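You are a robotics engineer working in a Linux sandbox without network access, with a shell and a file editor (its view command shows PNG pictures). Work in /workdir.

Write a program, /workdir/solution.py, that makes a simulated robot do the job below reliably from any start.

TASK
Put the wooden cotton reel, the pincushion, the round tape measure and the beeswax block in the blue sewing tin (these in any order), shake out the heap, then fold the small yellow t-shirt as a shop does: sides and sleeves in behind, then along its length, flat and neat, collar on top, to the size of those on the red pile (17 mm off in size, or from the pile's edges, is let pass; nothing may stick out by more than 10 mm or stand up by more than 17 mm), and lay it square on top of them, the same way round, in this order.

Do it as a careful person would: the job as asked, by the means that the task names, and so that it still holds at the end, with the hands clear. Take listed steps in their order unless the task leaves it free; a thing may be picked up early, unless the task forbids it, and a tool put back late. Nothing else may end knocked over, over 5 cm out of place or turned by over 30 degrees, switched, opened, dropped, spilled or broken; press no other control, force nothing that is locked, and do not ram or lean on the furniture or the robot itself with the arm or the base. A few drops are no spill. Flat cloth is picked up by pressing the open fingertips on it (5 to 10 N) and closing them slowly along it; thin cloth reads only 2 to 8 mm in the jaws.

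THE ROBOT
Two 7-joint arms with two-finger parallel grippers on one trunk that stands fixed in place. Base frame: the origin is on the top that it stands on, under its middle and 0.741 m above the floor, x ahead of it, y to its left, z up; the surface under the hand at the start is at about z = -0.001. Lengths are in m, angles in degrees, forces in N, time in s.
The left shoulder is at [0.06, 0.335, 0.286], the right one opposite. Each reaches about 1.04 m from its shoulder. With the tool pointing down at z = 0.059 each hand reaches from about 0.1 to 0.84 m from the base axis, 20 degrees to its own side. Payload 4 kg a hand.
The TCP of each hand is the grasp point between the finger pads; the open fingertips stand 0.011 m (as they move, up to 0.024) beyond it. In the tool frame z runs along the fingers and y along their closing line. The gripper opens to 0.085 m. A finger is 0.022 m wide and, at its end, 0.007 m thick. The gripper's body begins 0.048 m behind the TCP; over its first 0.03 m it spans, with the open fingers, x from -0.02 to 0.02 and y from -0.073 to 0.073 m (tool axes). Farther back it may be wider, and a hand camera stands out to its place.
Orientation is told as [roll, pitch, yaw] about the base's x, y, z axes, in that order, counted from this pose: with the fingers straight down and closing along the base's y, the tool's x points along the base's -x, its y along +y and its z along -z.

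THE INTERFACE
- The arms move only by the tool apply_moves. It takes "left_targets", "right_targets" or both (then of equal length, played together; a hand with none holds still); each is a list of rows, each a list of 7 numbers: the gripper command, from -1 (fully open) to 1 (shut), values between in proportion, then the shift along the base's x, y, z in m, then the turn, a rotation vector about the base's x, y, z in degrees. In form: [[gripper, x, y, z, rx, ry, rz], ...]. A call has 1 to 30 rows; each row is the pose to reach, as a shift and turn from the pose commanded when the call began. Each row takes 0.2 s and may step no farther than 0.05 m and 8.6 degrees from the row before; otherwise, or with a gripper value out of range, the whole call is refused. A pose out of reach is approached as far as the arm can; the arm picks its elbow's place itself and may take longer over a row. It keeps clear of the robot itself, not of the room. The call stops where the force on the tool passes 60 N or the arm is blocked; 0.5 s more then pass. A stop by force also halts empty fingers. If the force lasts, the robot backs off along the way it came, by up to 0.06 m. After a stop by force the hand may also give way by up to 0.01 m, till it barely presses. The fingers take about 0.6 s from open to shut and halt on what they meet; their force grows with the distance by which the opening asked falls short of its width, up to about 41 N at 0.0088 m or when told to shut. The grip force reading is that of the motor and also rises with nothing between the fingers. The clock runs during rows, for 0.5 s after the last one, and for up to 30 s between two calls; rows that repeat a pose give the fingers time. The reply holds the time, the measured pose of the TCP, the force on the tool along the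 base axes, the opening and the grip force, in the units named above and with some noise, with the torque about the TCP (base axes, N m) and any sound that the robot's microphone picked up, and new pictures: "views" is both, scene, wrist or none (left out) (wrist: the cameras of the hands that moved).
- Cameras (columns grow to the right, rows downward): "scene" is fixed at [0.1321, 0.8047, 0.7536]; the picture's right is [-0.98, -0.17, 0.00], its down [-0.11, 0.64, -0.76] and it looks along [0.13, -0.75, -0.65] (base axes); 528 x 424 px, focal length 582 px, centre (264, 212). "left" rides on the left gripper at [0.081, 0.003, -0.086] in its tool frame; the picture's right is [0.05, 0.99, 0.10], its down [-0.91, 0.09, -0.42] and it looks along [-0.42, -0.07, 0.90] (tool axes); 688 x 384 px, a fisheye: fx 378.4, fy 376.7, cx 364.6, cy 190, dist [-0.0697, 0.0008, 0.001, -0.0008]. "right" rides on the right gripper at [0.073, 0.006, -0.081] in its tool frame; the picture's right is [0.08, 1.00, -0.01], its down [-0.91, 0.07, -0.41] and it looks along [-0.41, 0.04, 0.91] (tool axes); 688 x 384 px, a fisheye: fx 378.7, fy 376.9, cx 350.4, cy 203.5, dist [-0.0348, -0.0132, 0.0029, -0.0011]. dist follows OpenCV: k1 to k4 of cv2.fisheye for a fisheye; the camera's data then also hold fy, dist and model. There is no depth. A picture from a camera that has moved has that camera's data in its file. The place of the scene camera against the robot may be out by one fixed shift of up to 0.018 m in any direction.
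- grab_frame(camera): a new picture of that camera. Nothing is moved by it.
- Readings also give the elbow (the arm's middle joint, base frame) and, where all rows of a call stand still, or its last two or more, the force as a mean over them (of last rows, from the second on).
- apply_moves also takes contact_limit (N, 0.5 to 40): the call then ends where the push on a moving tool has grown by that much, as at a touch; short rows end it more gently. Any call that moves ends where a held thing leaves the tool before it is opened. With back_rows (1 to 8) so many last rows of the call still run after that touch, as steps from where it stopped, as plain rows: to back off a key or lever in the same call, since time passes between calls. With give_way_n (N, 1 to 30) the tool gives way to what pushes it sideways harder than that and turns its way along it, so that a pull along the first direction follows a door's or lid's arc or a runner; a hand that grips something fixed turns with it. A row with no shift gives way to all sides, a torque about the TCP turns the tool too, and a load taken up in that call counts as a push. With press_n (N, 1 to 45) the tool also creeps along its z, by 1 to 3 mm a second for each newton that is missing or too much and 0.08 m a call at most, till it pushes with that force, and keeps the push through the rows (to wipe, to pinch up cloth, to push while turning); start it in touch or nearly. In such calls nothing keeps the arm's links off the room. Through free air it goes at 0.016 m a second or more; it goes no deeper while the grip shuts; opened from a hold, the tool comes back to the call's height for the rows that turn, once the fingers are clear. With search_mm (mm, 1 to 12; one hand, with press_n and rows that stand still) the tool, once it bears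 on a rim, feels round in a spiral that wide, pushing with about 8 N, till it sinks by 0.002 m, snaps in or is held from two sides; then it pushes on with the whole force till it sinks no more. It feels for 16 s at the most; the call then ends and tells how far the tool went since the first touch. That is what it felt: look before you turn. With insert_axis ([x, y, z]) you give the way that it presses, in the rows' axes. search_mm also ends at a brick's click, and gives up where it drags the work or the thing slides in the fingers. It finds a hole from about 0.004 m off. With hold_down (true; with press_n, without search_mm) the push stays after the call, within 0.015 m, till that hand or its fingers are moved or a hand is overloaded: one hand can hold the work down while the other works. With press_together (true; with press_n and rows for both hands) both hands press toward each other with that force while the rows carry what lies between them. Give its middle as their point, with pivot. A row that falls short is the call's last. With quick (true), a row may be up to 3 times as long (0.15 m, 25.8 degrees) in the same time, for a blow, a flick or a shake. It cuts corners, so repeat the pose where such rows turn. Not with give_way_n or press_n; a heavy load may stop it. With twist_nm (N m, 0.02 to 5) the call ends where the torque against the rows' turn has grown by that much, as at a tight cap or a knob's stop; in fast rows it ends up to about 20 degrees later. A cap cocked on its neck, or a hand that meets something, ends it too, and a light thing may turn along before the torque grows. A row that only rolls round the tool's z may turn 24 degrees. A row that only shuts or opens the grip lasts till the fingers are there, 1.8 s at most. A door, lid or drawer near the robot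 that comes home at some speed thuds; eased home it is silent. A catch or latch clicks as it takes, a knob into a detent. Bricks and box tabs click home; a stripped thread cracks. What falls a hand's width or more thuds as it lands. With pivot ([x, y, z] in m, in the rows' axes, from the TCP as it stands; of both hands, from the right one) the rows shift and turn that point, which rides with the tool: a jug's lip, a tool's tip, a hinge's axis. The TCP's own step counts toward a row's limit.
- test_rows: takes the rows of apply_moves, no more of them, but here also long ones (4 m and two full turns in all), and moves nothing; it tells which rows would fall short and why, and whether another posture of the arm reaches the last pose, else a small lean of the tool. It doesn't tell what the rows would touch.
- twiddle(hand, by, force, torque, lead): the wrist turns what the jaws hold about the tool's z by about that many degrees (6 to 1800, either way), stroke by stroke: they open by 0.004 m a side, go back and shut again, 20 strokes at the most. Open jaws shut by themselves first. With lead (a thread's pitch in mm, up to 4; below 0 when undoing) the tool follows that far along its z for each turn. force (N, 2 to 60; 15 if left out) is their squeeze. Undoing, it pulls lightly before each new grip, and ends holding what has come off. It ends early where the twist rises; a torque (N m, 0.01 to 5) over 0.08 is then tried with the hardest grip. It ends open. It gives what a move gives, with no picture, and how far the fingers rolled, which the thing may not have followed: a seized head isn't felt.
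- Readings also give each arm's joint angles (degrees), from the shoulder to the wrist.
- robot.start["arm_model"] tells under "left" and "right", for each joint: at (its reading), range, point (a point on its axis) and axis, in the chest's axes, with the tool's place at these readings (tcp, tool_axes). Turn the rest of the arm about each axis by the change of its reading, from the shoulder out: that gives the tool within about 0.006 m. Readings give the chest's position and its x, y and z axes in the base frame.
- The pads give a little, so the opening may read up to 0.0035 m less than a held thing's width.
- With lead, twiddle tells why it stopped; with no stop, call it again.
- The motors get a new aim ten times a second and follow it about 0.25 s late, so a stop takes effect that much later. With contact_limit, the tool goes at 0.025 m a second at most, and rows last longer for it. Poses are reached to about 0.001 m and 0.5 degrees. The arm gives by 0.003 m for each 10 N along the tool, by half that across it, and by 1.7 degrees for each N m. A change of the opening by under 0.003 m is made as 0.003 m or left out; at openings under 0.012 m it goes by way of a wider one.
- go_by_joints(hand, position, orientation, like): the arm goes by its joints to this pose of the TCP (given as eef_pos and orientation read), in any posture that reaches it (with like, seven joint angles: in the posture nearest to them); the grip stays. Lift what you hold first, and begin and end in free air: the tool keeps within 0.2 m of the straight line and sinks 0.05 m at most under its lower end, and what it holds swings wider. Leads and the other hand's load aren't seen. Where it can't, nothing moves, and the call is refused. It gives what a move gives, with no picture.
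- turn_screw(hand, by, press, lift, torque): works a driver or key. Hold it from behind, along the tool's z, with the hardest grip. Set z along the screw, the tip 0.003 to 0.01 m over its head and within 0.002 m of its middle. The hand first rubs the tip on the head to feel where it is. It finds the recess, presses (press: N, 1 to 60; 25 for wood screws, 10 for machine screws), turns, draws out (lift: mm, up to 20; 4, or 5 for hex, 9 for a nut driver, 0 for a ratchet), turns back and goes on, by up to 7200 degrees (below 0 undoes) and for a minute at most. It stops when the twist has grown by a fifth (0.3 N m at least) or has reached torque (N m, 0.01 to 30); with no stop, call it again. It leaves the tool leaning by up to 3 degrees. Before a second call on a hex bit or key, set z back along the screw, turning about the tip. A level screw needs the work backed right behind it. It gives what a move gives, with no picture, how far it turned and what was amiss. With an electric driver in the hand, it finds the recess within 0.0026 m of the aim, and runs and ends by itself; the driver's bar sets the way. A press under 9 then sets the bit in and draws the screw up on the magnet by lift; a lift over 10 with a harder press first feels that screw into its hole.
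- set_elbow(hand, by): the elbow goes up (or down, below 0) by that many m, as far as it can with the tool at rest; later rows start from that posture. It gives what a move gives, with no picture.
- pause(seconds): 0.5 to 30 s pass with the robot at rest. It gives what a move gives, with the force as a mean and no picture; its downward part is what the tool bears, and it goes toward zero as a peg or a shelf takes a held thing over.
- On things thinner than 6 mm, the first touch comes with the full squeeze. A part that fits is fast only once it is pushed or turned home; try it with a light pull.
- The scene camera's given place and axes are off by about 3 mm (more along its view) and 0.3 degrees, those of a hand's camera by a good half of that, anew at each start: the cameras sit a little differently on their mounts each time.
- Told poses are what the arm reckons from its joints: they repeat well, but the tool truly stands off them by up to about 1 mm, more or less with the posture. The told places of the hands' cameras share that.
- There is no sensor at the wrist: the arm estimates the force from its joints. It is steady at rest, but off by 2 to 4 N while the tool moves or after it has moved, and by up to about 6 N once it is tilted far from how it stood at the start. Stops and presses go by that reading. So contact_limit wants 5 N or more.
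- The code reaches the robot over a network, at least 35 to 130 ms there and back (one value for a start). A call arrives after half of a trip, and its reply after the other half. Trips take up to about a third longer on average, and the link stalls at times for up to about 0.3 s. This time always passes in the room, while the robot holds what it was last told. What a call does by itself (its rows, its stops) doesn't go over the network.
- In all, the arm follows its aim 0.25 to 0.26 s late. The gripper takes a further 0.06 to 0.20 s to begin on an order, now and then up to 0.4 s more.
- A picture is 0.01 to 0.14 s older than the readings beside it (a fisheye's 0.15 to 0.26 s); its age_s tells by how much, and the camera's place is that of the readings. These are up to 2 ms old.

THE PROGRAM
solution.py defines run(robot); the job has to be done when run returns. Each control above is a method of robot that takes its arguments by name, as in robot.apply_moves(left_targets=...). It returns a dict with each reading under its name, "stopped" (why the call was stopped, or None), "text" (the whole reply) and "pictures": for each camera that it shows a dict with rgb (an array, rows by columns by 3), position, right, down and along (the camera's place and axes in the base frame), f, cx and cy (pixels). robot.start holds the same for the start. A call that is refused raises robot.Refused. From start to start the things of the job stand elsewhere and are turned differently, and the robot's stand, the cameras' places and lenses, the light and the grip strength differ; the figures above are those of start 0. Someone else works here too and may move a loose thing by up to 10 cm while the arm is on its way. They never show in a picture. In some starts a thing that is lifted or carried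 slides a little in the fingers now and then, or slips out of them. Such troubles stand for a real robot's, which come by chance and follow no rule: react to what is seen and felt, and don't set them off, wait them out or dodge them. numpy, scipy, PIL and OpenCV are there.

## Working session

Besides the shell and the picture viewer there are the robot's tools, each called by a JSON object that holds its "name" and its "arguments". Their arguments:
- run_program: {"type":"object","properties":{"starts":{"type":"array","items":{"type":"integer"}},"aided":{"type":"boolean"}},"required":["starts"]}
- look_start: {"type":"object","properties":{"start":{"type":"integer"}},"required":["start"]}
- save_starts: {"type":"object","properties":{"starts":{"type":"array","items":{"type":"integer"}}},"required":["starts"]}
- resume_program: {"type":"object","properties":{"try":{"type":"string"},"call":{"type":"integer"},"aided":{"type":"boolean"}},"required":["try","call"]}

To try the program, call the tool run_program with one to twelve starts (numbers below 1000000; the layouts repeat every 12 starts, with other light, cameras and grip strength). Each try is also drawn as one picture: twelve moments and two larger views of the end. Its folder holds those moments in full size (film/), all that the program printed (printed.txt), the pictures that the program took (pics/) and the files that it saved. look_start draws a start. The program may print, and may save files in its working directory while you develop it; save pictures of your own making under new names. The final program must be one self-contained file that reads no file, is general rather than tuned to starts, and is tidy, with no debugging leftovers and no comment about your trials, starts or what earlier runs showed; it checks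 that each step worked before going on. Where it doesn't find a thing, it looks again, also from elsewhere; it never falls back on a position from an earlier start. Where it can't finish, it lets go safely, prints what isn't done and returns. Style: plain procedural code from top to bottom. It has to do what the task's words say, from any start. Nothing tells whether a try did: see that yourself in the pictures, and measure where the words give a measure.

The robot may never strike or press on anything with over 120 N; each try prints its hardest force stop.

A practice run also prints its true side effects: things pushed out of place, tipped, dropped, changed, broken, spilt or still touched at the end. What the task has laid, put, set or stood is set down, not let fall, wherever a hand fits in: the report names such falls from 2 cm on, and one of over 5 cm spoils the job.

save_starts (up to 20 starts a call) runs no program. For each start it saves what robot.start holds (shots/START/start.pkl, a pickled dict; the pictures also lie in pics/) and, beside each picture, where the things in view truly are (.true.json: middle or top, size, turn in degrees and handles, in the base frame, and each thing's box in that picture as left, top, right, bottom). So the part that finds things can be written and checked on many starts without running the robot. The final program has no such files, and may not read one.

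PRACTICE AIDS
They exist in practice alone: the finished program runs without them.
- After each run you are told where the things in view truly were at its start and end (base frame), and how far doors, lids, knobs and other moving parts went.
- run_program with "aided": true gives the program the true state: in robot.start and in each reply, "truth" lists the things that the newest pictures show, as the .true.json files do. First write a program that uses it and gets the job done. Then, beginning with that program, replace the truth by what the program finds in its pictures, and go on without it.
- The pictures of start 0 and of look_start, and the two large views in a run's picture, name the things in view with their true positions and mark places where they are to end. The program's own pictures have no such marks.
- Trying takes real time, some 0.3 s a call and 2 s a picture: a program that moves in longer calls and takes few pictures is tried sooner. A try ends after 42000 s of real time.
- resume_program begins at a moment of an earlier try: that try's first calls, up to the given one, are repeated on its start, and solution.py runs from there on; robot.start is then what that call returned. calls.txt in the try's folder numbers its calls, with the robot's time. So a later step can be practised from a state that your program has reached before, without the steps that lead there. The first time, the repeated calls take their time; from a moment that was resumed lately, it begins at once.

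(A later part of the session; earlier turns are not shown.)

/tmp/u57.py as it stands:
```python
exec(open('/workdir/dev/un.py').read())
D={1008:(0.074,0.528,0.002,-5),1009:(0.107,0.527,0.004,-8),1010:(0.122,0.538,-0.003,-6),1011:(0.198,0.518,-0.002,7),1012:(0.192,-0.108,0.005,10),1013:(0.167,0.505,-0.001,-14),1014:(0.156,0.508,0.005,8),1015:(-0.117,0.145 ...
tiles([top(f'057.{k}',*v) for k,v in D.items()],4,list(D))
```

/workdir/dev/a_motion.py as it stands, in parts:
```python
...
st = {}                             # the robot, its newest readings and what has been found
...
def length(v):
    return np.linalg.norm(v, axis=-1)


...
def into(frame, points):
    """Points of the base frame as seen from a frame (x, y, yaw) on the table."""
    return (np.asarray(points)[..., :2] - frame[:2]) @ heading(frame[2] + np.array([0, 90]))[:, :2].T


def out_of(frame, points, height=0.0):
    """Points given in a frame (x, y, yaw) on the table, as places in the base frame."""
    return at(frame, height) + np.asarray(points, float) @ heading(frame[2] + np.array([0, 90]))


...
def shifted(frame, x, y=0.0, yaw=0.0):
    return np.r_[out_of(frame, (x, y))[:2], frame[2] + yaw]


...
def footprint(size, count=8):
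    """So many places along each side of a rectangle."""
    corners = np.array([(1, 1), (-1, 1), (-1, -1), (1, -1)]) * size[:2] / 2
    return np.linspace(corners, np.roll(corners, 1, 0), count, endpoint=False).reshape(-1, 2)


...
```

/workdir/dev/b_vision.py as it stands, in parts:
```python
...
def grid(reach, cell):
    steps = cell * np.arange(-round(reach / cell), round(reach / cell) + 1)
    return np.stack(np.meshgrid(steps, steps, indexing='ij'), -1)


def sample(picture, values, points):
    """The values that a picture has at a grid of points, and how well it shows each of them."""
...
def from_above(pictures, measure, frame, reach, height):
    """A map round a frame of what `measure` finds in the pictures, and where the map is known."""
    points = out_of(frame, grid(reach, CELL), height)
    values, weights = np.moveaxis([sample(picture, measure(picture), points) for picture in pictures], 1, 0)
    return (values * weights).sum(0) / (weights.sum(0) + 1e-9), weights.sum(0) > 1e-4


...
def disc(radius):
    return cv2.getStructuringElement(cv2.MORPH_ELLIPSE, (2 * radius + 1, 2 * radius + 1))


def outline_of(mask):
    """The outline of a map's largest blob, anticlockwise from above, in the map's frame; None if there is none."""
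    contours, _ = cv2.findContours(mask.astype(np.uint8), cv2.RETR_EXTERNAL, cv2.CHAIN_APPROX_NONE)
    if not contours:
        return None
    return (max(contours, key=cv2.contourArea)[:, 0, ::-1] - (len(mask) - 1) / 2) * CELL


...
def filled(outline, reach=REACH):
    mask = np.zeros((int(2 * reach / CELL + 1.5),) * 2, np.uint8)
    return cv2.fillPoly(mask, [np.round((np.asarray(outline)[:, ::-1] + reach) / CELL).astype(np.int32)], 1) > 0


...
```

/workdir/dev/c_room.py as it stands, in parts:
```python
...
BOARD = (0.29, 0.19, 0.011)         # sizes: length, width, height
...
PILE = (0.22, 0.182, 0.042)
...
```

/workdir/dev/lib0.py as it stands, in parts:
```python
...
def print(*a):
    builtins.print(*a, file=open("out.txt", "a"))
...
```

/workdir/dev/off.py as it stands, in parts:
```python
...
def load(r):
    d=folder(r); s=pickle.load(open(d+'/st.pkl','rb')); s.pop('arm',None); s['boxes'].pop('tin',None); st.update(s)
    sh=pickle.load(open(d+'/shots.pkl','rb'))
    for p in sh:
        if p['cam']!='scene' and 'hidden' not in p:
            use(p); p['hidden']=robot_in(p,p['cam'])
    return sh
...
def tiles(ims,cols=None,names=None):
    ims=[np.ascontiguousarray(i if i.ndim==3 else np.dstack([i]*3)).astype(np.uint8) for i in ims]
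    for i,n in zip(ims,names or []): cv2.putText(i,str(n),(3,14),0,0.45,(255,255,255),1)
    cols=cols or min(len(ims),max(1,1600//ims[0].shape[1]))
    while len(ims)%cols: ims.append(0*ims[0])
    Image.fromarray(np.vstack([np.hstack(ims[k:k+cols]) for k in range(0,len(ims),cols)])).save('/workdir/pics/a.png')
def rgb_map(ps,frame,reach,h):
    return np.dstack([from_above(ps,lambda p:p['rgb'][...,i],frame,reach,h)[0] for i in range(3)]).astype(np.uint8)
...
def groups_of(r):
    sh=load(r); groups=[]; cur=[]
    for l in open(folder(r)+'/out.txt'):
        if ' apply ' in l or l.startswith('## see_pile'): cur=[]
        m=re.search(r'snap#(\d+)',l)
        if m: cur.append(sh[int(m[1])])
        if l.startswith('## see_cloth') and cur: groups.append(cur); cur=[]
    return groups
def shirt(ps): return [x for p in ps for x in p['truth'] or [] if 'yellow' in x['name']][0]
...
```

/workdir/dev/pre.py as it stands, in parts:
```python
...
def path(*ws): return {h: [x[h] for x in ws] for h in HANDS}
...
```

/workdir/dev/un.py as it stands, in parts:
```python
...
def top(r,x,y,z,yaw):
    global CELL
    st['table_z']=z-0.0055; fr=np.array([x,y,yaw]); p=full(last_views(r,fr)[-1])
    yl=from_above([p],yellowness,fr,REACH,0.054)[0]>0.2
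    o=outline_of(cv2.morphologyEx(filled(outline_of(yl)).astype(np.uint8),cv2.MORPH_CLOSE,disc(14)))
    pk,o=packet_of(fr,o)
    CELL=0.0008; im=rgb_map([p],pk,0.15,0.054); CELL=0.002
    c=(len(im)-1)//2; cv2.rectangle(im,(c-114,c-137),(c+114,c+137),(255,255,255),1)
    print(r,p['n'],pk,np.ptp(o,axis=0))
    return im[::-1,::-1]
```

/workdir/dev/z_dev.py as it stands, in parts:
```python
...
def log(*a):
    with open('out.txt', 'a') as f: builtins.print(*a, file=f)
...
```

View /workdir/pics/a.png

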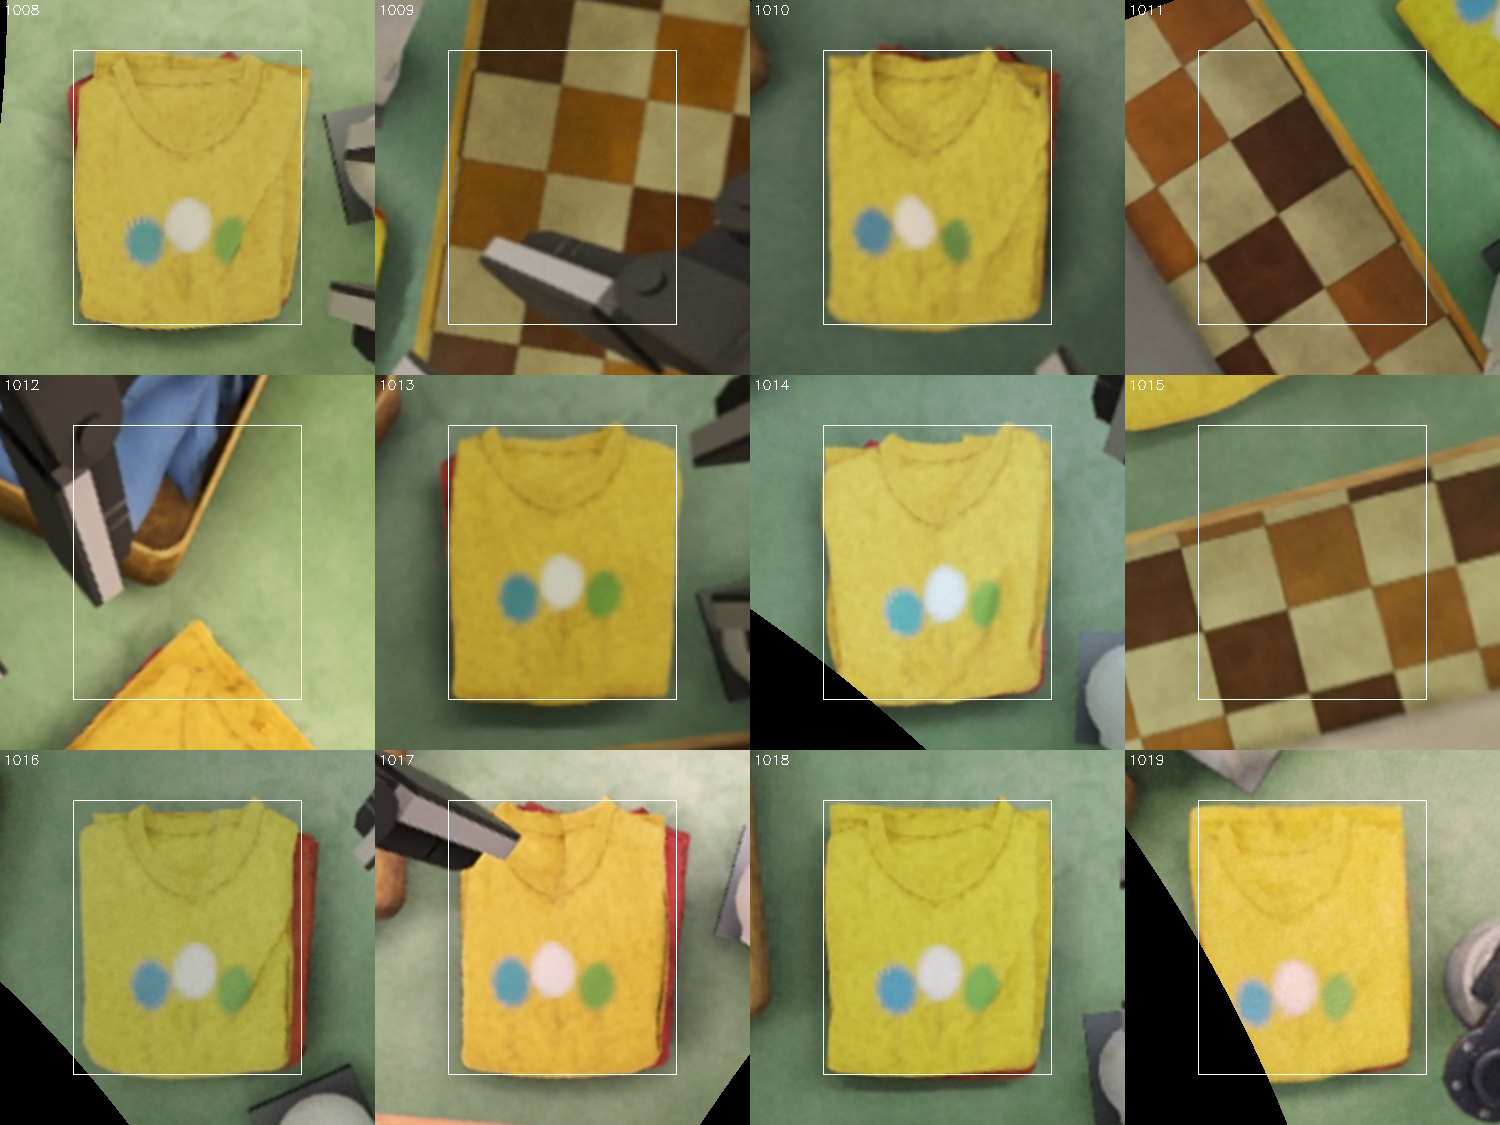

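```bash
cd /workdir; sed -i 's/    yl=from_above(\[p\],yellowness,fr,REACH,0.054)\[0\]>0.2/    yl=cv2.morphologyEx(((from_above([p],yellowness,fr,REACH,0.054)[0]>0.22)\&(np.abs(grid(REACH,CELL))<[0.14,0.125]).all(2)).astype(np.uint8),cv2.MORPH_OPEN,disc(3))/' dev/un.py; python3 /tmp/u57.py
```

```text
057.1008 354 [  0.078   0.529 -12.556] [0.226 0.192]
057.1009 443 [ 0.109  0.526 -8.732] [0.223 0.182]
057.1010 315 [ 0.126  0.542 -5.196] [0.229 0.18 ]
057.1011 362 [0.208 0.527 9.072] [0.231 0.191]
057.1012 427 [ 0.208 -0.103  6.859] [0.228 0.183]
057.1013 764 [  0.172   0.504 -16.736] [0.229 0.189]
057.1014 391 [0.162 0.513 2.664] [0.228 0.185]
057.1015 822 [-0.114  0.148 45.973] [0.232 0.185]
057.1016 363 [  0.278   0.351 -24.093] [0.223 0.175]
057.1017 355 [-0.018  0.501 15.569] [0.224 0.166]
057.1018 301 [ 0.198  0.508 -6.555] [0.225 0.185]
057.1019 506 [-0.067  0.162 33.253] [0.224 0.182]
```

View /workdir/pics/a.png

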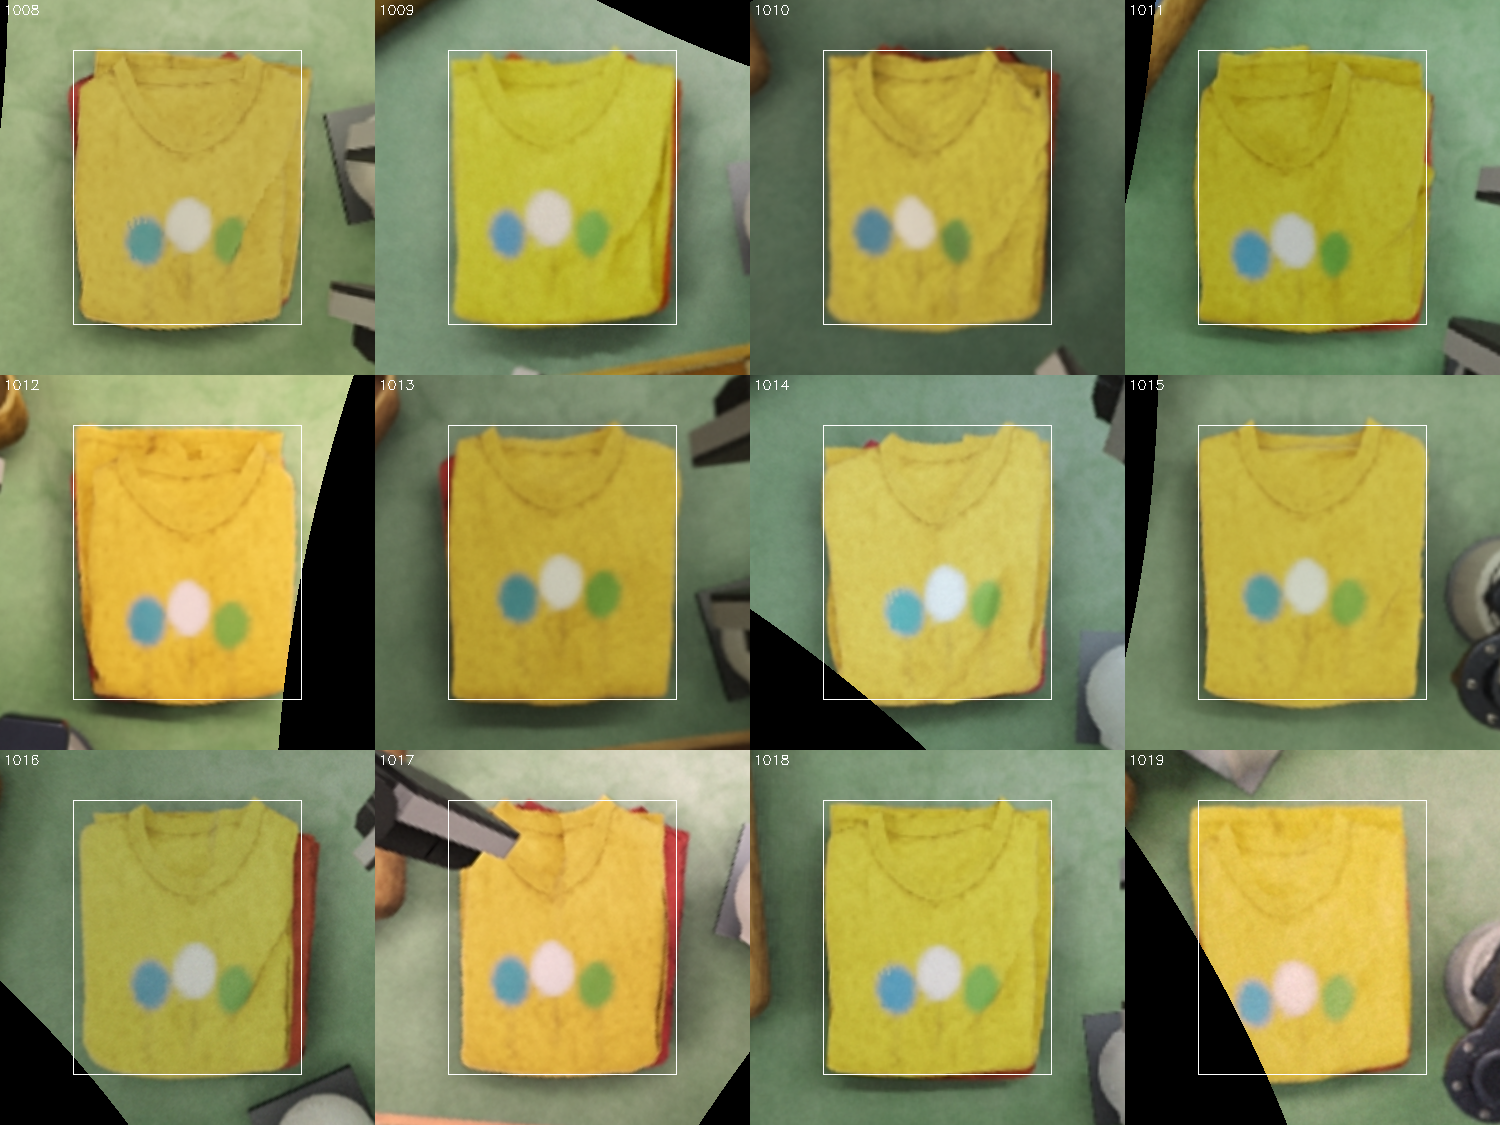

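```bash
cd /workdir; sed -n '/^def main/,$p' runs/056_start132/solution.py | head -40; python3 dev/res.py 055.120 055.121 055.122 055.123 055.124 055.125 055.126 055.127 055.128 055.129 055.130 055.131; python3 - <<'EOF'
import json
for t in json.load(open('/workdir/shots/3/pics/000_scene.true.json'))['things']:
    if 'red t' in t['name'] or 'yellow' in t['name']: print(t)
EOF
```

```text
def main():
    try: job(st['robot'])
    finally: finish_measure()
_attempt = attempt
def attempt(what, step, times): return _attempt(what, step, min(times, 5))
_draw0 = draw
def draw(best, spot, looks=0):
    log('## tug', into(st['pile'], next(iter(best['path'].values()))[2][0]), np.array(spot)); return _draw0(best, spot, looks)
traced('survey', lambda r: (st['table'], st['table_z'])); traced('fill_tin'); traced('see_pile', lambda r: st['pile']); traced('choose_place', lambda r: (into(st['table'], st['place']), st['place'][2] - st['table'][2] + 90, into(st['place'], st['across'])))
traced('move_tin', lambda r: st['tin']); traced('spread'); traced('see_packet', lambda r: (into(st['pile'], r[0]), round(wrap(r[0][2] - st['pile'][2])), np.ptp(r[1], axis=0))); traced('follow_pile', lambda r: (st['pile'], into(st['home'], st['pile']), round(st['pile'][2] - st['home'][2]))); traced('push', lambda r: (into(st['home'], st['pile']), round(st['pile'][2] - st['home'][2]))); traced('next_push', lambda r: r); traced('see_stack', lambda r: (into(st['pile'], r[0]), round(wrap(r[0][2] - st['pile'][2])), np.ptp(r[1], axis=0))); traced('lay_on_pile')
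traced('best_landing', lambda r: (st.update(route=r['frames']), round(r['cost']), round(r['pile'][2] - st['home'][2])))
traced('see_cloth'); traced('see_things', lambda r: np.array(list(st['things'].values())).ravel())
traced('bulge', lambda r: r); traced('smooth_out')
_stroke = stroke
def stroke(*a, **k):
    n = DEV['n']; _stroke(*a, **k)
    if n == DEV['n']: log('cost no stroke', a[1], a[2])
def report(tag):
    packet, outline = see_packet(st['pile']); s = DEV.get('shirt') or dict(top_z=0, centre=[0, 0, 0])
    log('@@', tag, 'top', round(1000 * (s['top_z'] - st['table_z'] - 0.042)), 'mean', round(1000 * (s['centre'][2] - st['table_z'] - 0.042)), into(st['pile'], packet), np.ptp(outline, axis=0), 'bulge', round(length(bulge(outline, NEAT)[1]), 3))
    return packet
def pass_a(packet, h=0.005):
    for spot in itertools.product(np.linspace(-0.076, 0.076, 5), (-0.056, 0, 0.056)): stroke(packet, spot, spot, PILE[2] + h)
def pass_b(packet, h=0.005):
    for spot in itertools.product((-0.066, -0.006, 0.054), (-0.058, -0.029, 0, 0.029, 0.058)): stroke(packet, spot, spot, PILE[2] + h, closings=(0, 45, 135, 90))
def pass_c(packet): pass_a(packet, -0.001)
def sweep(packet):
    for y in (0, -0.05, 0.05): stroke(packet, (-0.07, y), (0.075, y), PILE[2] + 0.018)
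def rest(packet): command('pause', seconds=8)
def main():
    try:
        job(st['robot'])
        if not st['left undone']:
            packet = report('start')
            odd = int(st['robot'].start['left_eef_pos'][0] * 1e4) % 2
            for f in ((pass_b, pass_c, sweep, pass_a, rest) if odd else (pass_c, pass_b, rest, sweep, pass_b)):
                f(packet); packet = report(f.__name__)
    finally: finish_measure()

KEYS={(0.4502, 0.4362): (3, -0.007), (0.4209, 0.1857): (56, -0.008), (0.4172, 0.1933): (8, 0.0), (0.3227, 0.3275): (5, -0.001), (0.3625, 0.4529): (9, -0.009), (0.4888, 0.5448): (2, -0.007), (0.4307, 0.1606): (68, -0.005), (0.4233, 0.1796): (128, -0.005), (0.4032, 0.2206): (11, -0.006), (0.5036, 0.427): (6, -0.009), (0.3741, 0.3352): (19, -0.009), (0.4072, 0.214): (80, -0.009), (0.4097, 0.4508): (24, -0.005), (0.4714, 0.2703): (104, 0.0), (0.4041, 0.219): (7, -0.006), (0.4028, 0.4809): (0, -0.001), (0.4818, 0.2527): (116, -0.001), (0.3999, 0.2267): (31, -0.001), (0.4241, 0.179): (44, 0.0), (0.4326, 0.1561): (20, -0.005), (0.4031, 0.3646): (10, -0.004), (0.4198, 0.1871): (32, -0.004), (0.427, 0.5907): (12, -0.003), (0.4596, -0.0165): (16, -0.01), (0.4572, -0.045): (4, -0.006), (0.3472, 0.1454): (92, -0.003), (0.4594, 0.4956): (1, -0.009), (0.452, -0.0851): (28, -0.001), (0.4868, 0.2422): (140, -0.005), (0.4264, 0.1729): (83, -0.007), (0.4345, 0.1488): (23, -0.002), (0.4263, 0.1726): (35, -0.007), (0.3906, 0.2434): (79, -0.006), (0.403, 0.2219): (71, -0.003), (0.4217, 0.1847): (95, -0.004), (0.4274, 0.1697): (119, 0.0), (0.3137, 0.2074): (55, -0.007), (0.3906, 0.2423): (67, -0.004), (0.4228, 0.1804): (59, -0.004), (0.3786, 0.2615): (103, -0.01), (0.3188, 0.199): (115, -0.01), (0.3697, 0.2734): (43, -0.004), (0.3884, 0.2469): (91, -0.005), (0.417, 0.1932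): (47, -0.006), (0.4329, 0.1548): (107, -0.008)}
055.120 extent [-0.114 -0.081] [0.106 0.085] H med/90/max [0.018 0.028 0.05 ] [np.float64(0.035)]
055.121 extent [-0.118 -0.084] [0.105 0.095] H med/90/max [0.018 0.026 0.062] [np.float64(0.032)]
055.122 extent [-0.114 -0.092] [0.111 0.098] H med/90/max [0.018 0.028 0.066] [np.float64(0.034)]
055.123 extent [-0.11  -0.099] [0.122 0.092] H med/90/max [0.016 0.024 0.066] [np.float64(0.03)]
055.124 extent [-0.115 -0.095] [0.122 0.094] H med/90/max [0.018 0.026 0.034] [np.float64(0.038)]
055.125 extent [-0.111 -0.101] [0.114 0.089] H med/90/max [0.018 0.028 0.066] [np.float64(0.036)]
055.126 extent [-0.111 -0.09 ] [0.113 0.094] H med/90/max [0.014 0.022 0.04 ] [np.float64(0.035)]
055.127 extent [-0.114 -0.098] [0.119 0.094] H med/90/max [0.014 0.022 0.066] [np.float64(0.031)]
055.128 extent [-0.106 -0.099] [0.115 0.086] H med/90/max [0.02  0.028 0.066] [np.float64(0.03)]
055.129 extent [-0.116 -0.089] [0.109 0.094] H med/90/max [0.016 0.024 0.028] [np.float64(0.032)]
055.130 extent [-0.12  -0.089] [0.11  0.095] H med/90/max [0.02  0.028 0.066] [np.float64(0.03)]
055.131 extent [-0.113 -0.092] [0.119 0.09 ] H med/90/max [0.018 0.03  0.066] [np.float64(0.028)]
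{'name': 'small yellow t-shirt', 'centre': [0.213, 0.087, 0.024], 'corners': [[0.338, 0.123, 0.004], [0.267, 0.184, -0.006], [0.106, 0.025, -0.004], [0.153, -0.009, -0.003]], 'top_z': 0.104, 'own_corners': [[0.209, 0.006, -0.006], [0.208, 0.08, -0.006], [0.321, 0.125, -0.006], [0.13, 0.04, -0.006]], 'lies_open': 0.21, 'neck': [0.246, 0.17, -0.002], 'box': [285, 242, 426, 332]}
{'name': 'folded red t-shirt', 'centre': [0.205, 0.502, 0.024], 'size': [0.189, 0.229, 0.021], 'yaw': -85.0, 'tilt': 0, 'foot_top_z': [0.013, 0.034]}
{'name': 'folded red t-shirt', 'centre': [0.209, 0.503, 0.003], 'size': [0.189, 0.229, 0.021], 'yaw': -86.0, 'tilt': 0, 'foot_top_z': [-0.01, 0.015]}
```

View /workdir/pics/a.png

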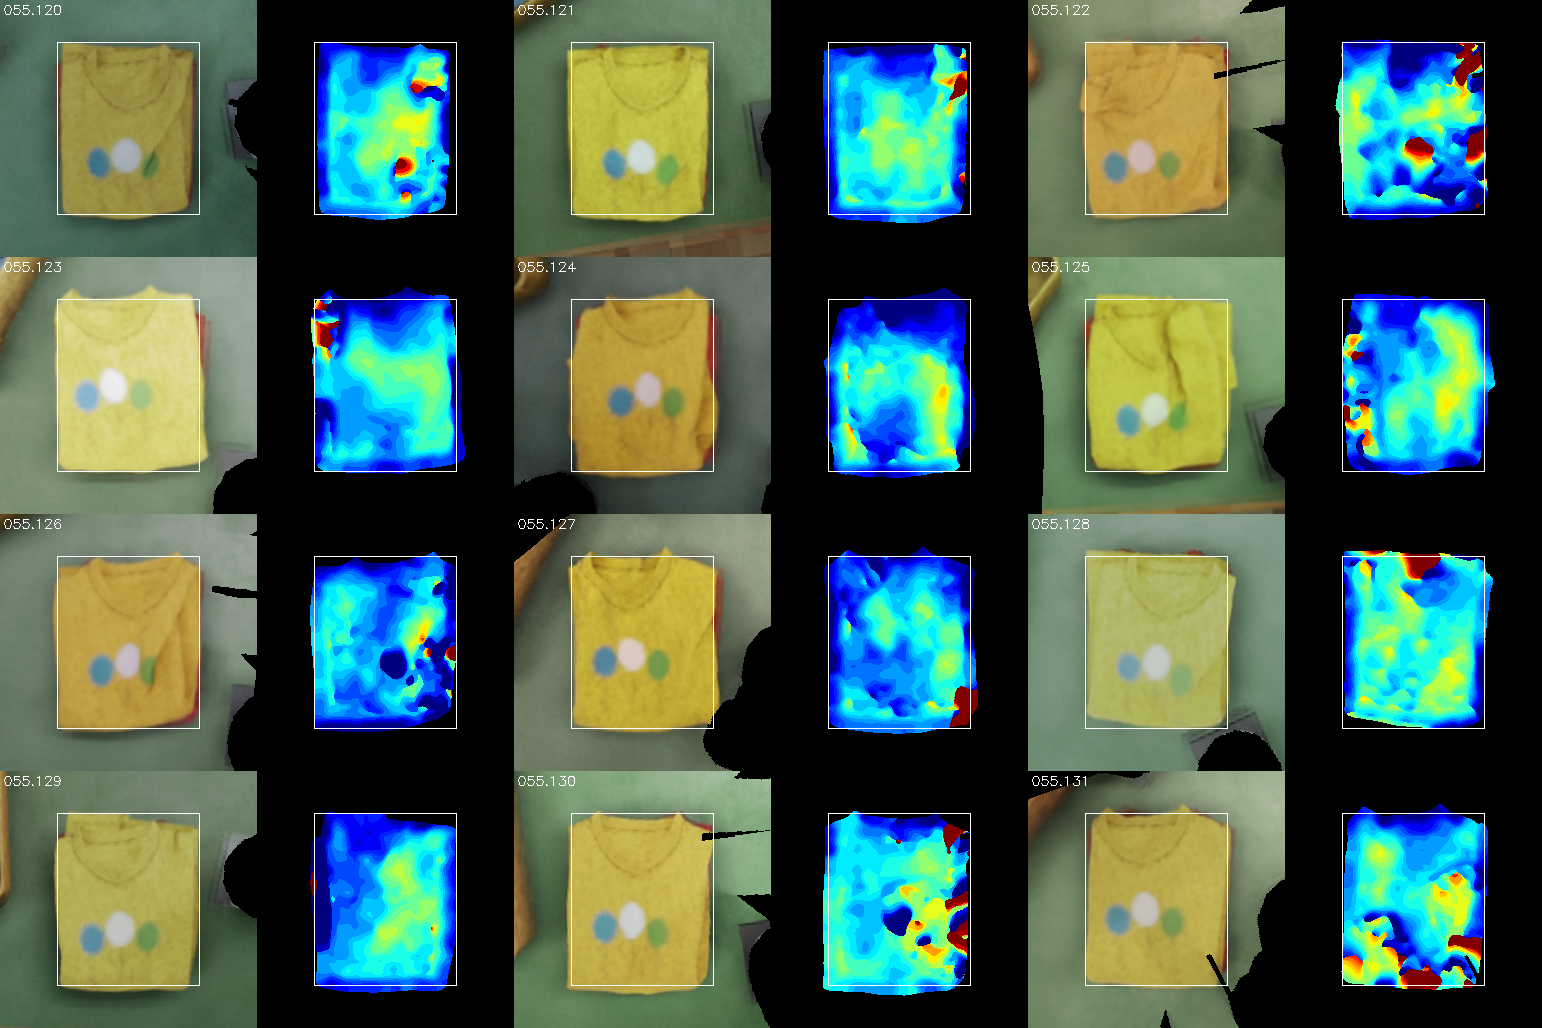

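```bash
cd /workdir; grep -h "@@" runs/056_start*/out.txt | awk '{printf "%s:%s/%s ", $2,$4,$6; if (NR%6==0) print ""}'; echo; cat > /tmp/stg.py <<'EOF'
exec(open('/workdir/dev/off.py').read())
ims=[];names=[]
for r in sys.argv[1:]:
    G=groups_of(r); pl=st['place']
    ks=[k for k,g in enumerate(G) if shirt(g)['lies_open']>0.85]
    k=ks[-1]
    print(r,[ (round(1000*(shirt(g)['top_z']-st['table_z'])),shirt(g)['lies_open']) for g in G[k:]])
    CELL=0.0015
    for j in range(4):
        fr=pl if j<3 else shifted(pl,-0.1)
        if j==3: CELL=0.001
        im=rgb_map(G[k+j],fr,0.27 if j<3 else 0.18,0.01)
        o=into(fr,out_of(st['board'],footprint(BOARD,1))); cv2.polylines(im,[np.round(o[:,::-1]/CELL+180).astype(np.int32)],True,(255,0,255),1)
        ims.append(im[::-1,::-1]); names.append(r)
tiles(ims,4,names)
EOF
python3 /tmp/stg.py 055.120 055.125 055.126 055.131
```

```text
start:28/10 pass_b:27/10 pass_c:27/10 sweep:50/12 pass_a:44/8 rest:44/8 
start:34/11 pass_b:31/11 pass_c:31/11 start:32/10 pass_c:30/10 pass_b:30/9 
rest:30/9 start:29/11 pass_c:29/11 pass_b:26/11 rest:26/11 start:30/11 
pass_b:29/11 pass_c:29/11 start:29/10 pass_c:29/10 pass_b:28/10 rest:28/10 
start:30/11 pass_c:28/10 pass_b:26/10 rest:26/10 sweep:26/10 pass_b:26/10 
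start:29/11 pass_c:29/10 pass_b:28/10 rest:28/10 start:35/12 pass_c:32/11 
pass_b:29/11 rest:29/11 start:31/11 pass_b:31/10 pass_c:30/10 start:29/10 
pass_c:28/9 pass_b:28/9 rest:28/9 
055.120 [(26, 0.93), (32, 0.72), (42, 0.46), (61, 0.23), (51, 0.23), (51, 0.23), (84, 0.23), (89, 0.25), (89, 0.25), (77, 0.25)]
055.125 [(28, 0.93), (46, 0.71), (49, 0.49), (54, 0.24), (47, 0.25), (47, 0.25), (83, 0.25), (90, 0.25), (89, 0.26), (89, 0.26), (78, 0.26)]
055.126 [(26, 0.93), (34, 0.72), (41, 0.47), (57, 0.23), (46, 0.25), (46, 0.25), (81, 0.24), (81, 0.24), (81, 0.24), (84, 0.25), (82, 0.25), (82, 0.25), (82, 0.24), (82, 0.24), (82, 0.25), (82, 0.25), (77, 0.25)]
055.131 [(20, 0.97), (35, 0.71), (38, 0.48), (46, 0.25), (43, 0.25), (43, 0.25), (75, 0.25), (75, 0.25), (75, 0.25), (74, 0.25), (74, 0.25), (74, 0.24), (74, 0.24), (70, 0.25)]
```

View /workdir/pics/a.png

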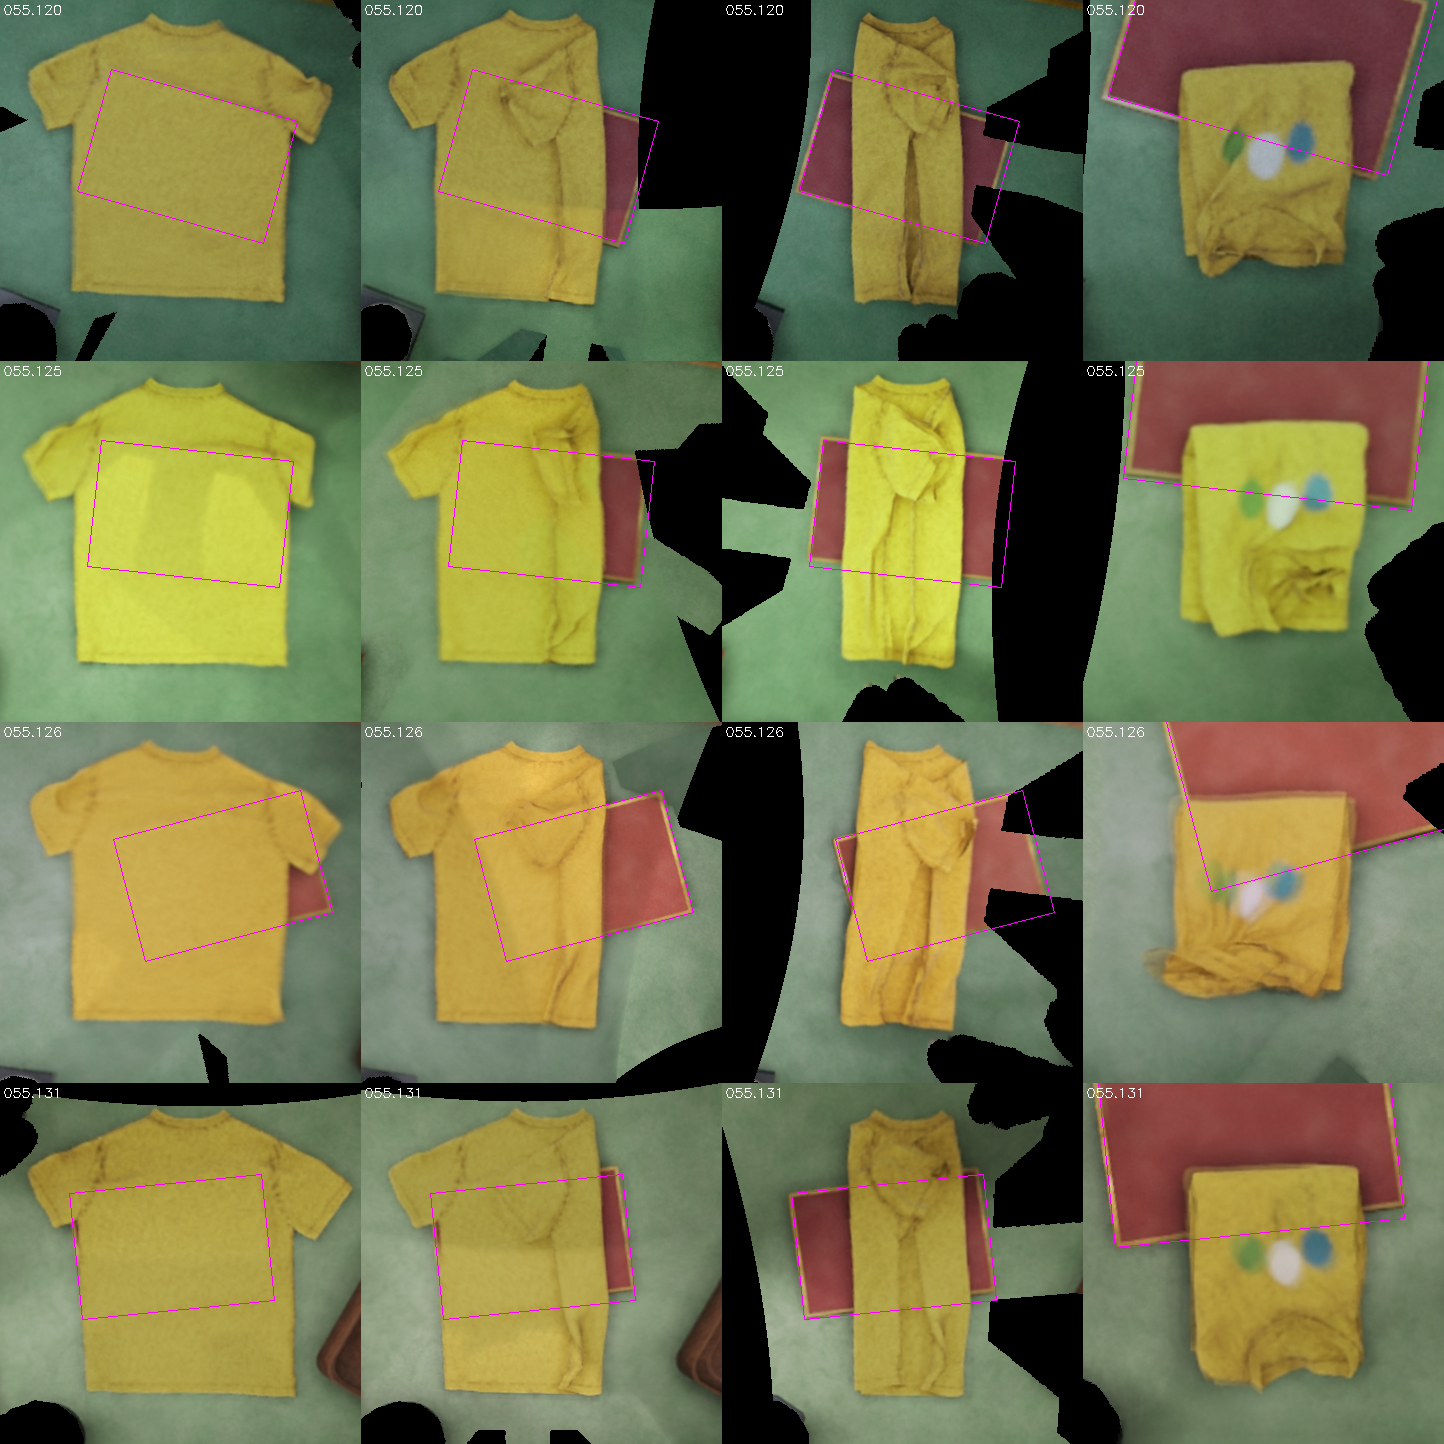

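```bash
cd /workdir; cat > /tmp/col.py <<'EOF'
exec(open('/workdir/dev/off.py').read())
out=[]
for d in sorted(glob.glob('/workdir/runs/0[45]*')):
    if not os.path.exists(d+'/shots.pkl') or not os.path.exists(d+'/st.pkl'): continue
    r=os.path.basename(d).replace('_start','.')
    try: sh=load(r)
    except Exception as e: continue
    ms=[p for p in sh if (p.get('group') or 0)<0]
    if 'pile' not in st: continue
    for k in range(0,len(ms)-2,3):
        t=[t for t in ms[k]['truth'] or [] if 'yellow' in t['name']]
        if t and length(np.array(t[0]['centre'][:2])-st['pile'][:2])<0.03 and 0.2<t[0]['lies_open']<0.3:
            out.append(dict(r=r,ps=[{a:b for a,b in p.items() if a not in('truth',)} for p in ms[k:k+3]],pile=st['pile'].copy(),zt=st['table_z'],top=t[0]['top_z']-st['table_z']-0.042,mean=t[0]['centre'][2]-st['table_z']-0.042))
pickle.dump(out,open('/tmp/ster.pkl','wb')); print(len(out),[(o['r'],round(1000*o['top'])) for o in out])
EOF
python3 /tmp/col.py
```

```text
61 [('042.0', 30), ('042.11', 36), ('042.2', 45), ('042.3', 33), ('042.4', 33), ('042.5', 36), ('042.6', 33), ('042.7', 41), ('042.8', 37), ('042.9', 37), ('043.12', 36), ('043.13', 34), ('043.14', 33), ('043.15', 46), ('043.17', 38), ('043.18', 38), ('043.20', 38), ('043.21', 51), ('043.22', 42), ('043.23', 44), ('043.43', 40), ('046.21', 35), ('047.22', 31), ('048.21', 35), ('050.24', 27), ('050.26', 32), ('050.27', 34), ('050.29', 30), ('050.30', 29), ('050.33', 30), ('050.34', 36), ('050.35', 31), ('050.40', 31), ('050.55', 28), ('051.104', 40), ('051.37', 33), ('051.38', 33), ('051.42', 32), ('051.45', 34), ('051.47', 28), ('052.48', 35), ('052.51', 37), ('052.53', 29), ('052.54', 32), ('052.57', 38), ('052.58', 31), ('052.59', 32), ('052.64', 29), ('055.120', 35), ('055.121', 32), ('055.122',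 34), ('055.123', 30), ('055.124', 38), ('055.125', 36), ('055.126', 35), ('055.127', 31), ('055.128', 30), ('055.129', 32), ('055.130', 30), ('055.131', 28), ('056.139', 26)]
```

```bash
cd /workdir; cat > /tmp/st2.py <<'EOF'
exec(open('/workdir/dev/off.py').read())
import time
D=pickle.load(open('/tmp/ster.pkl','rb'))
def relief(pictures, packet, win=5, sure=0.3, lo=0.7, hi=4):
    cells, heights = grid(0.13, 0.00125), np.arange(0, 0.06, 0.001)
    def blur(x, s): return cv2.GaussianBlur(x, (0, 0), s)
    logs=[np.log(p['rgb'][..., :2].sum(2) + 40.0) for p in pictures]
    scores = []
    for height in heights:
        grains = []
        for picture,l in zip(pictures,logs):
            values, weight = sample(picture, l, out_of(packet, cells, PILE[2] + height))
            grain = blur(values, lo) - blur(values, hi)
            grains.append(grain / np.sqrt(blur(grain ** 2, 3) + 1e-7) * (weight > 0.2))
        scores.append(blur(sum(a * b for a, b in itertools.combinations(grains, 2)) / 3, win))
    return heights[np.argmax(scores, 0)], np.max(scores, 0), cells
R=[]
for o in D:
    st['table_z']=o['zt']; t=time.time()
    H,S,cells=relief(o['ps'],o['pile']); dt=time.time()-t
    CELL=0.00125; y=filled(outline_of(from_above(o['ps'],yellowness,o['pile'],0.13,0.056)[0]>0.22),0.13); CELL=0.002
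    R.append((o['r'],o['top'],o['mean'],H,S,y))
pickle.dump(R,open('/tmp/st2.pkl','wb')); print(dt)
EOF
python3 /tmp/st2.py; cat > /tmp/st3.py <<'EOF'
exec(open('/workdir/dev/off.py').read())
R=pickle.load(open('/tmp/st2.pkl','rb')); ims=[]; E=[]
for r,top,mean,H,S,y in R:
    m=cv2.erode(y.astype(np.uint8),disc(6))>0
    jump=ndimage.morphological_gradient(H,3)>0.0045
    lab,n=ndimage.label(m&~jump&(S>0.15)); good=lab==1+np.bincount(lab.ravel())[1:].argmax()
    E.append(H[good].max()-top)
    print(r,'true',round(1000*top),'mean',round(1000*mean),'| S',np.percentile(S[m],[10,50]).round(2),'cover',round(good.sum()/m.sum(),2),'med',round(1000*np.median(H[good])),'max',round(1000*H[good].max()),'99.5',round(1000*np.percentile(H[good],99.5)),'true-med',round(1000*(top-np.median(H[good]))))
    ims.append((cv2.applyColorMap(np.clip(H/0.05*255,0,255).astype(np.uint8),cv2.COLORMAP_JET)[...,::-1]*good[...,None])[::-1,::-1][:,15:-15])
print(np.mean(E),np.std(E),np.min(E),np.max(E))
tiles(ims[-32:],8,[r[0] for r in R[-32:]])
EOF
python3 /tmp/st3.py
```

```text
0.9961166381835938
042.0 true 30 mean 10 | S [0.34 0.57] cover 0.85 med 15 max 45 99.5 32 true-med 15
042.11 true 36 mean 11 | S [0.3  0.66] cover 0.83 med 20 max 40 99.5 31 true-med 16
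042.2 true 45 mean 14 | S [0.21 0.59] cover 0.88 med 25 max 54 99.5 48 true-med 20
042.3 true 33 mean 10 | S [0.33 0.59] cover 0.83 med 22 max 43 99.5 36 true-med 11
042.4 true 33 mean 13 | S [0.33 0.59] cover 0.85 med 20 max 43 99.5 33 true-med 13
042.5 true 36 mean 12 | S [0.32 0.53] cover 0.86 med 21 max 48 99.5 39 true-med 15
042.6 true 33 mean 11 | S [0.47 0.67] cover 0.9 med 18 max 46 99.5 38 true-med 15
042.7 true 41 mean 13 | S [0.43 0.66] cover 0.88 med 22 max 50 99.5 39 true-med 19
042.8 true 37 mean 11 | S [0.35 0.66] cover 0.92 med 24 max 43 99.5 37 true-med 13
042.9 true 37 mean 13 | S [0.29 0.58] cover 0.79 med 23 max 46 99.5 40 true-med 14
043.12 true 36 mean 12 | S [0.29 0.67] cover 0.97 med 19 max 34 99.5 29 true-med 17
043.13 true 34 mean 10 | S [0.23 0.55] cover 0.9 med 25 max 36 99.5 34 true-med 9
043.14 true 33 mean 11 | S [0.31 0.69] cover 0.89 med 18 max 32 99.5 29 true-med 15
043.15 true 46 mean 13 | S [0.43 0.59] cover 0.85 med 22 max 42 99.5 37 true-med 24
043.17 true 38 mean 13 | S [0.44 0.65] cover 0.86 med 23 max 40 99.5 36 true-med 15
043.18 true 38 mean 12 | S [0.32 0.69] cover 0.91 med 17 max 33 99.5 28 true-med 21
043.20 true 38 mean 12 | S [0.36 0.52] cover 0.91 med 22 max 41 99.5 34 true-med 16
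043.21 true 51 mean 12 | S [0.27 0.61] cover 0.89 med 22 max 50 99.5 45 true-med 29
043.22 true 42 mean 11 | S [0.41 0.65] cover 0.87 med 23 max 55 99.5 44 true-med 19
043.23 true 44 mean 12 | S [0.44 0.58] cover 0.86 med 19 max 39 99.5 35 true-med 25
043.43 true 40 mean 12 | S [0.35 0.61] cover 0.94 med 22 max 41 99.5 38 true-med 18
046.21 true 35 mean 11 | S [0.35 0.62] cover 0.89 med 18 max 46 99.5 36 true-med 17
047.22 true 31 mean 10 | S [0.42 0.64] cover 0.87 med 19 max 42 99.5 35 true-med 12
048.21 true 35 mean 11 | S [0.34 0.6 ] cover 0.88 med 18 max 42 99.5 35 true-med 17
050.24 true 27 mean 10 | S [0.38 0.69] cover 0.93 med 19 max 38 99.5 33 true-med 8
050.26 true 32 mean 11 | S [0.53 0.72] cover 0.91 med 19 max 43 99.5 33 true-med 13
050.27 true 34 mean 11 | S [0.45 0.68] cover 0.9 med 18 max 41 99.5 33 true-med 16
050.29 true 30 mean 10 | S [0.32 0.53] cover 0.88 med 17 max 49 99.5 35 true-med 13
050.30 true 29 mean 10 | S [0.41 0.7 ] cover 0.94 med 20 max 39 99.5 32 true-med 9
050.33 true 30 mean 10 | S [0.36 0.66] cover 0.87 med 21 max 39 99.5 35 true-med 9
050.34 true 36 mean 11 | S [0.45 0.69] cover 0.92 med 16 max 35 99.5 31 true-med 20
050.35 true 31 mean 10 | S [0.21 0.63] cover 0.88 med 13 max 32 99.5 23 true-med 18
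050.40 true 31 mean 11 | S [0.37 0.63] cover 0.97 med 16 max 28 99.5 27 true-med 15
050.55 true 28 mean 10 | S [0.21 0.56] cover 0.88 med 15 max 36 99.5 30 true-med 13
051.104 true 40 mean 12 | S [0.36 0.7 ] cover 0.89 med 18 max 46 99.5 38 true-med 22
051.37 true 33 mean 11 | S [0.28 0.62] cover 0.92 med 21 max 43 99.5 35 true-med 12
051.38 true 33 mean 10 | S [0.24 0.62] cover 0.9 med 16 max 33 99.5 28 true-med 17
051.42 true 32 mean 11 | S [0.4  0.61] cover 0.91 med 19 max 39 99.5 34 true-med 13
051.45 true 34 mean 11 | S [0.34 0.6 ] cover 0.89 med 18 max 38 99.5 34 true-med 16
051.47 true 28 mean 9 | S [0.46 0.63] cover 0.92 med 21 max 42 99.5 29 true-med 7
052.48 true 35 mean 12 | S [0.39 0.67] cover 0.93 med 24 max 43 99.5 36 true-med 11
052.51 true 37 mean 11 | S [0.43 0.72] cover 0.91 med 21 max 44 99.5 34 true-med 16
052.53 true 29 mean 11 | S [0.46 0.7 ] cover 0.93 med 21 max 44 99.5 31 true-med 8
052.54 true 32 mean 10 | S [0.39 0.7 ] cover 0.84 med 17 max 40 99.5 32 true-med 15
052.57 true 38 mean 12 | S [0.41 0.63] cover 0.9 med 17 max 49 99.5 34 true-med 21
052.58 true 31 mean 10 | S [0.51 0.71] cover 0.91 med 21 max 41 99.5 33 true-med 10
052.59 true 32 mean 11 | S [0.25 0.65] cover 0.89 med 22 max 37 99.5 33 true-med 10
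052.64 true 29 mean 11 | S [0.42 0.6 ] cover 0.94 med 19 max 38 99.5 31 true-med 10
055.120 true 35 mean 12 | S [0.26 0.62] cover 0.93 med 18 max 32 99.5 30 true-med 17
055.121 true 32 mean 10 | S [0.43 0.62] cover 0.92 med 19 max 33 99.5 29 true-med 13
055.122 true 34 mean 11 | S [0.23 0.54] cover 0.89 med 18 max 38 99.5 32 true-med 16
055.123 true 30 mean 10 | S [0.45 0.68] cover 0.89 med 17 max 34 99.5 27 true-med 13
055.124 true 38 mean 11 | S [0.47 0.65] cover 0.91 med 16 max 39 99.5 34 true-med 22
055.125 true 36 mean 11 | S [0.25 0.65] cover 0.89 med 17 max 31 99.5 30 true-med 19
055.126 true 35 mean 11 | S [0.25 0.59] cover 0.91 med 15 max 32 99.5 29 true-med 20
055.127 true 31 mean 10 | S [0.35 0.62] cover 0.91 med 16 max 28 99.5 26 true-med 15
055.128 true 30 mean 10 | S [0.24 0.55] cover 0.82 med 20 max 45 99.5 35 true-med 10
055.129 true 32 mean 11 | S [0.4  0.63] cover 0.89 med 16 max 31 99.5 28 true-med 16
055.130 true 30 mean 10 | S [0.23 0.61] cover 0.92 med 20 max 41 99.5 31 true-med 10
055.131 true 28 mean 11 | S [0.2 0.6] cover 0.85 med 19 max 47 99.5 38 true-med 9
056.139 true 26 mean 10 | S [0.18 0.4 ] cover 0.85 med 18 max 39 99.5 28 true-med 8
0.005990262810049594 0.006196359730914897 -0.004999926891893491 0.01929999999999999
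```

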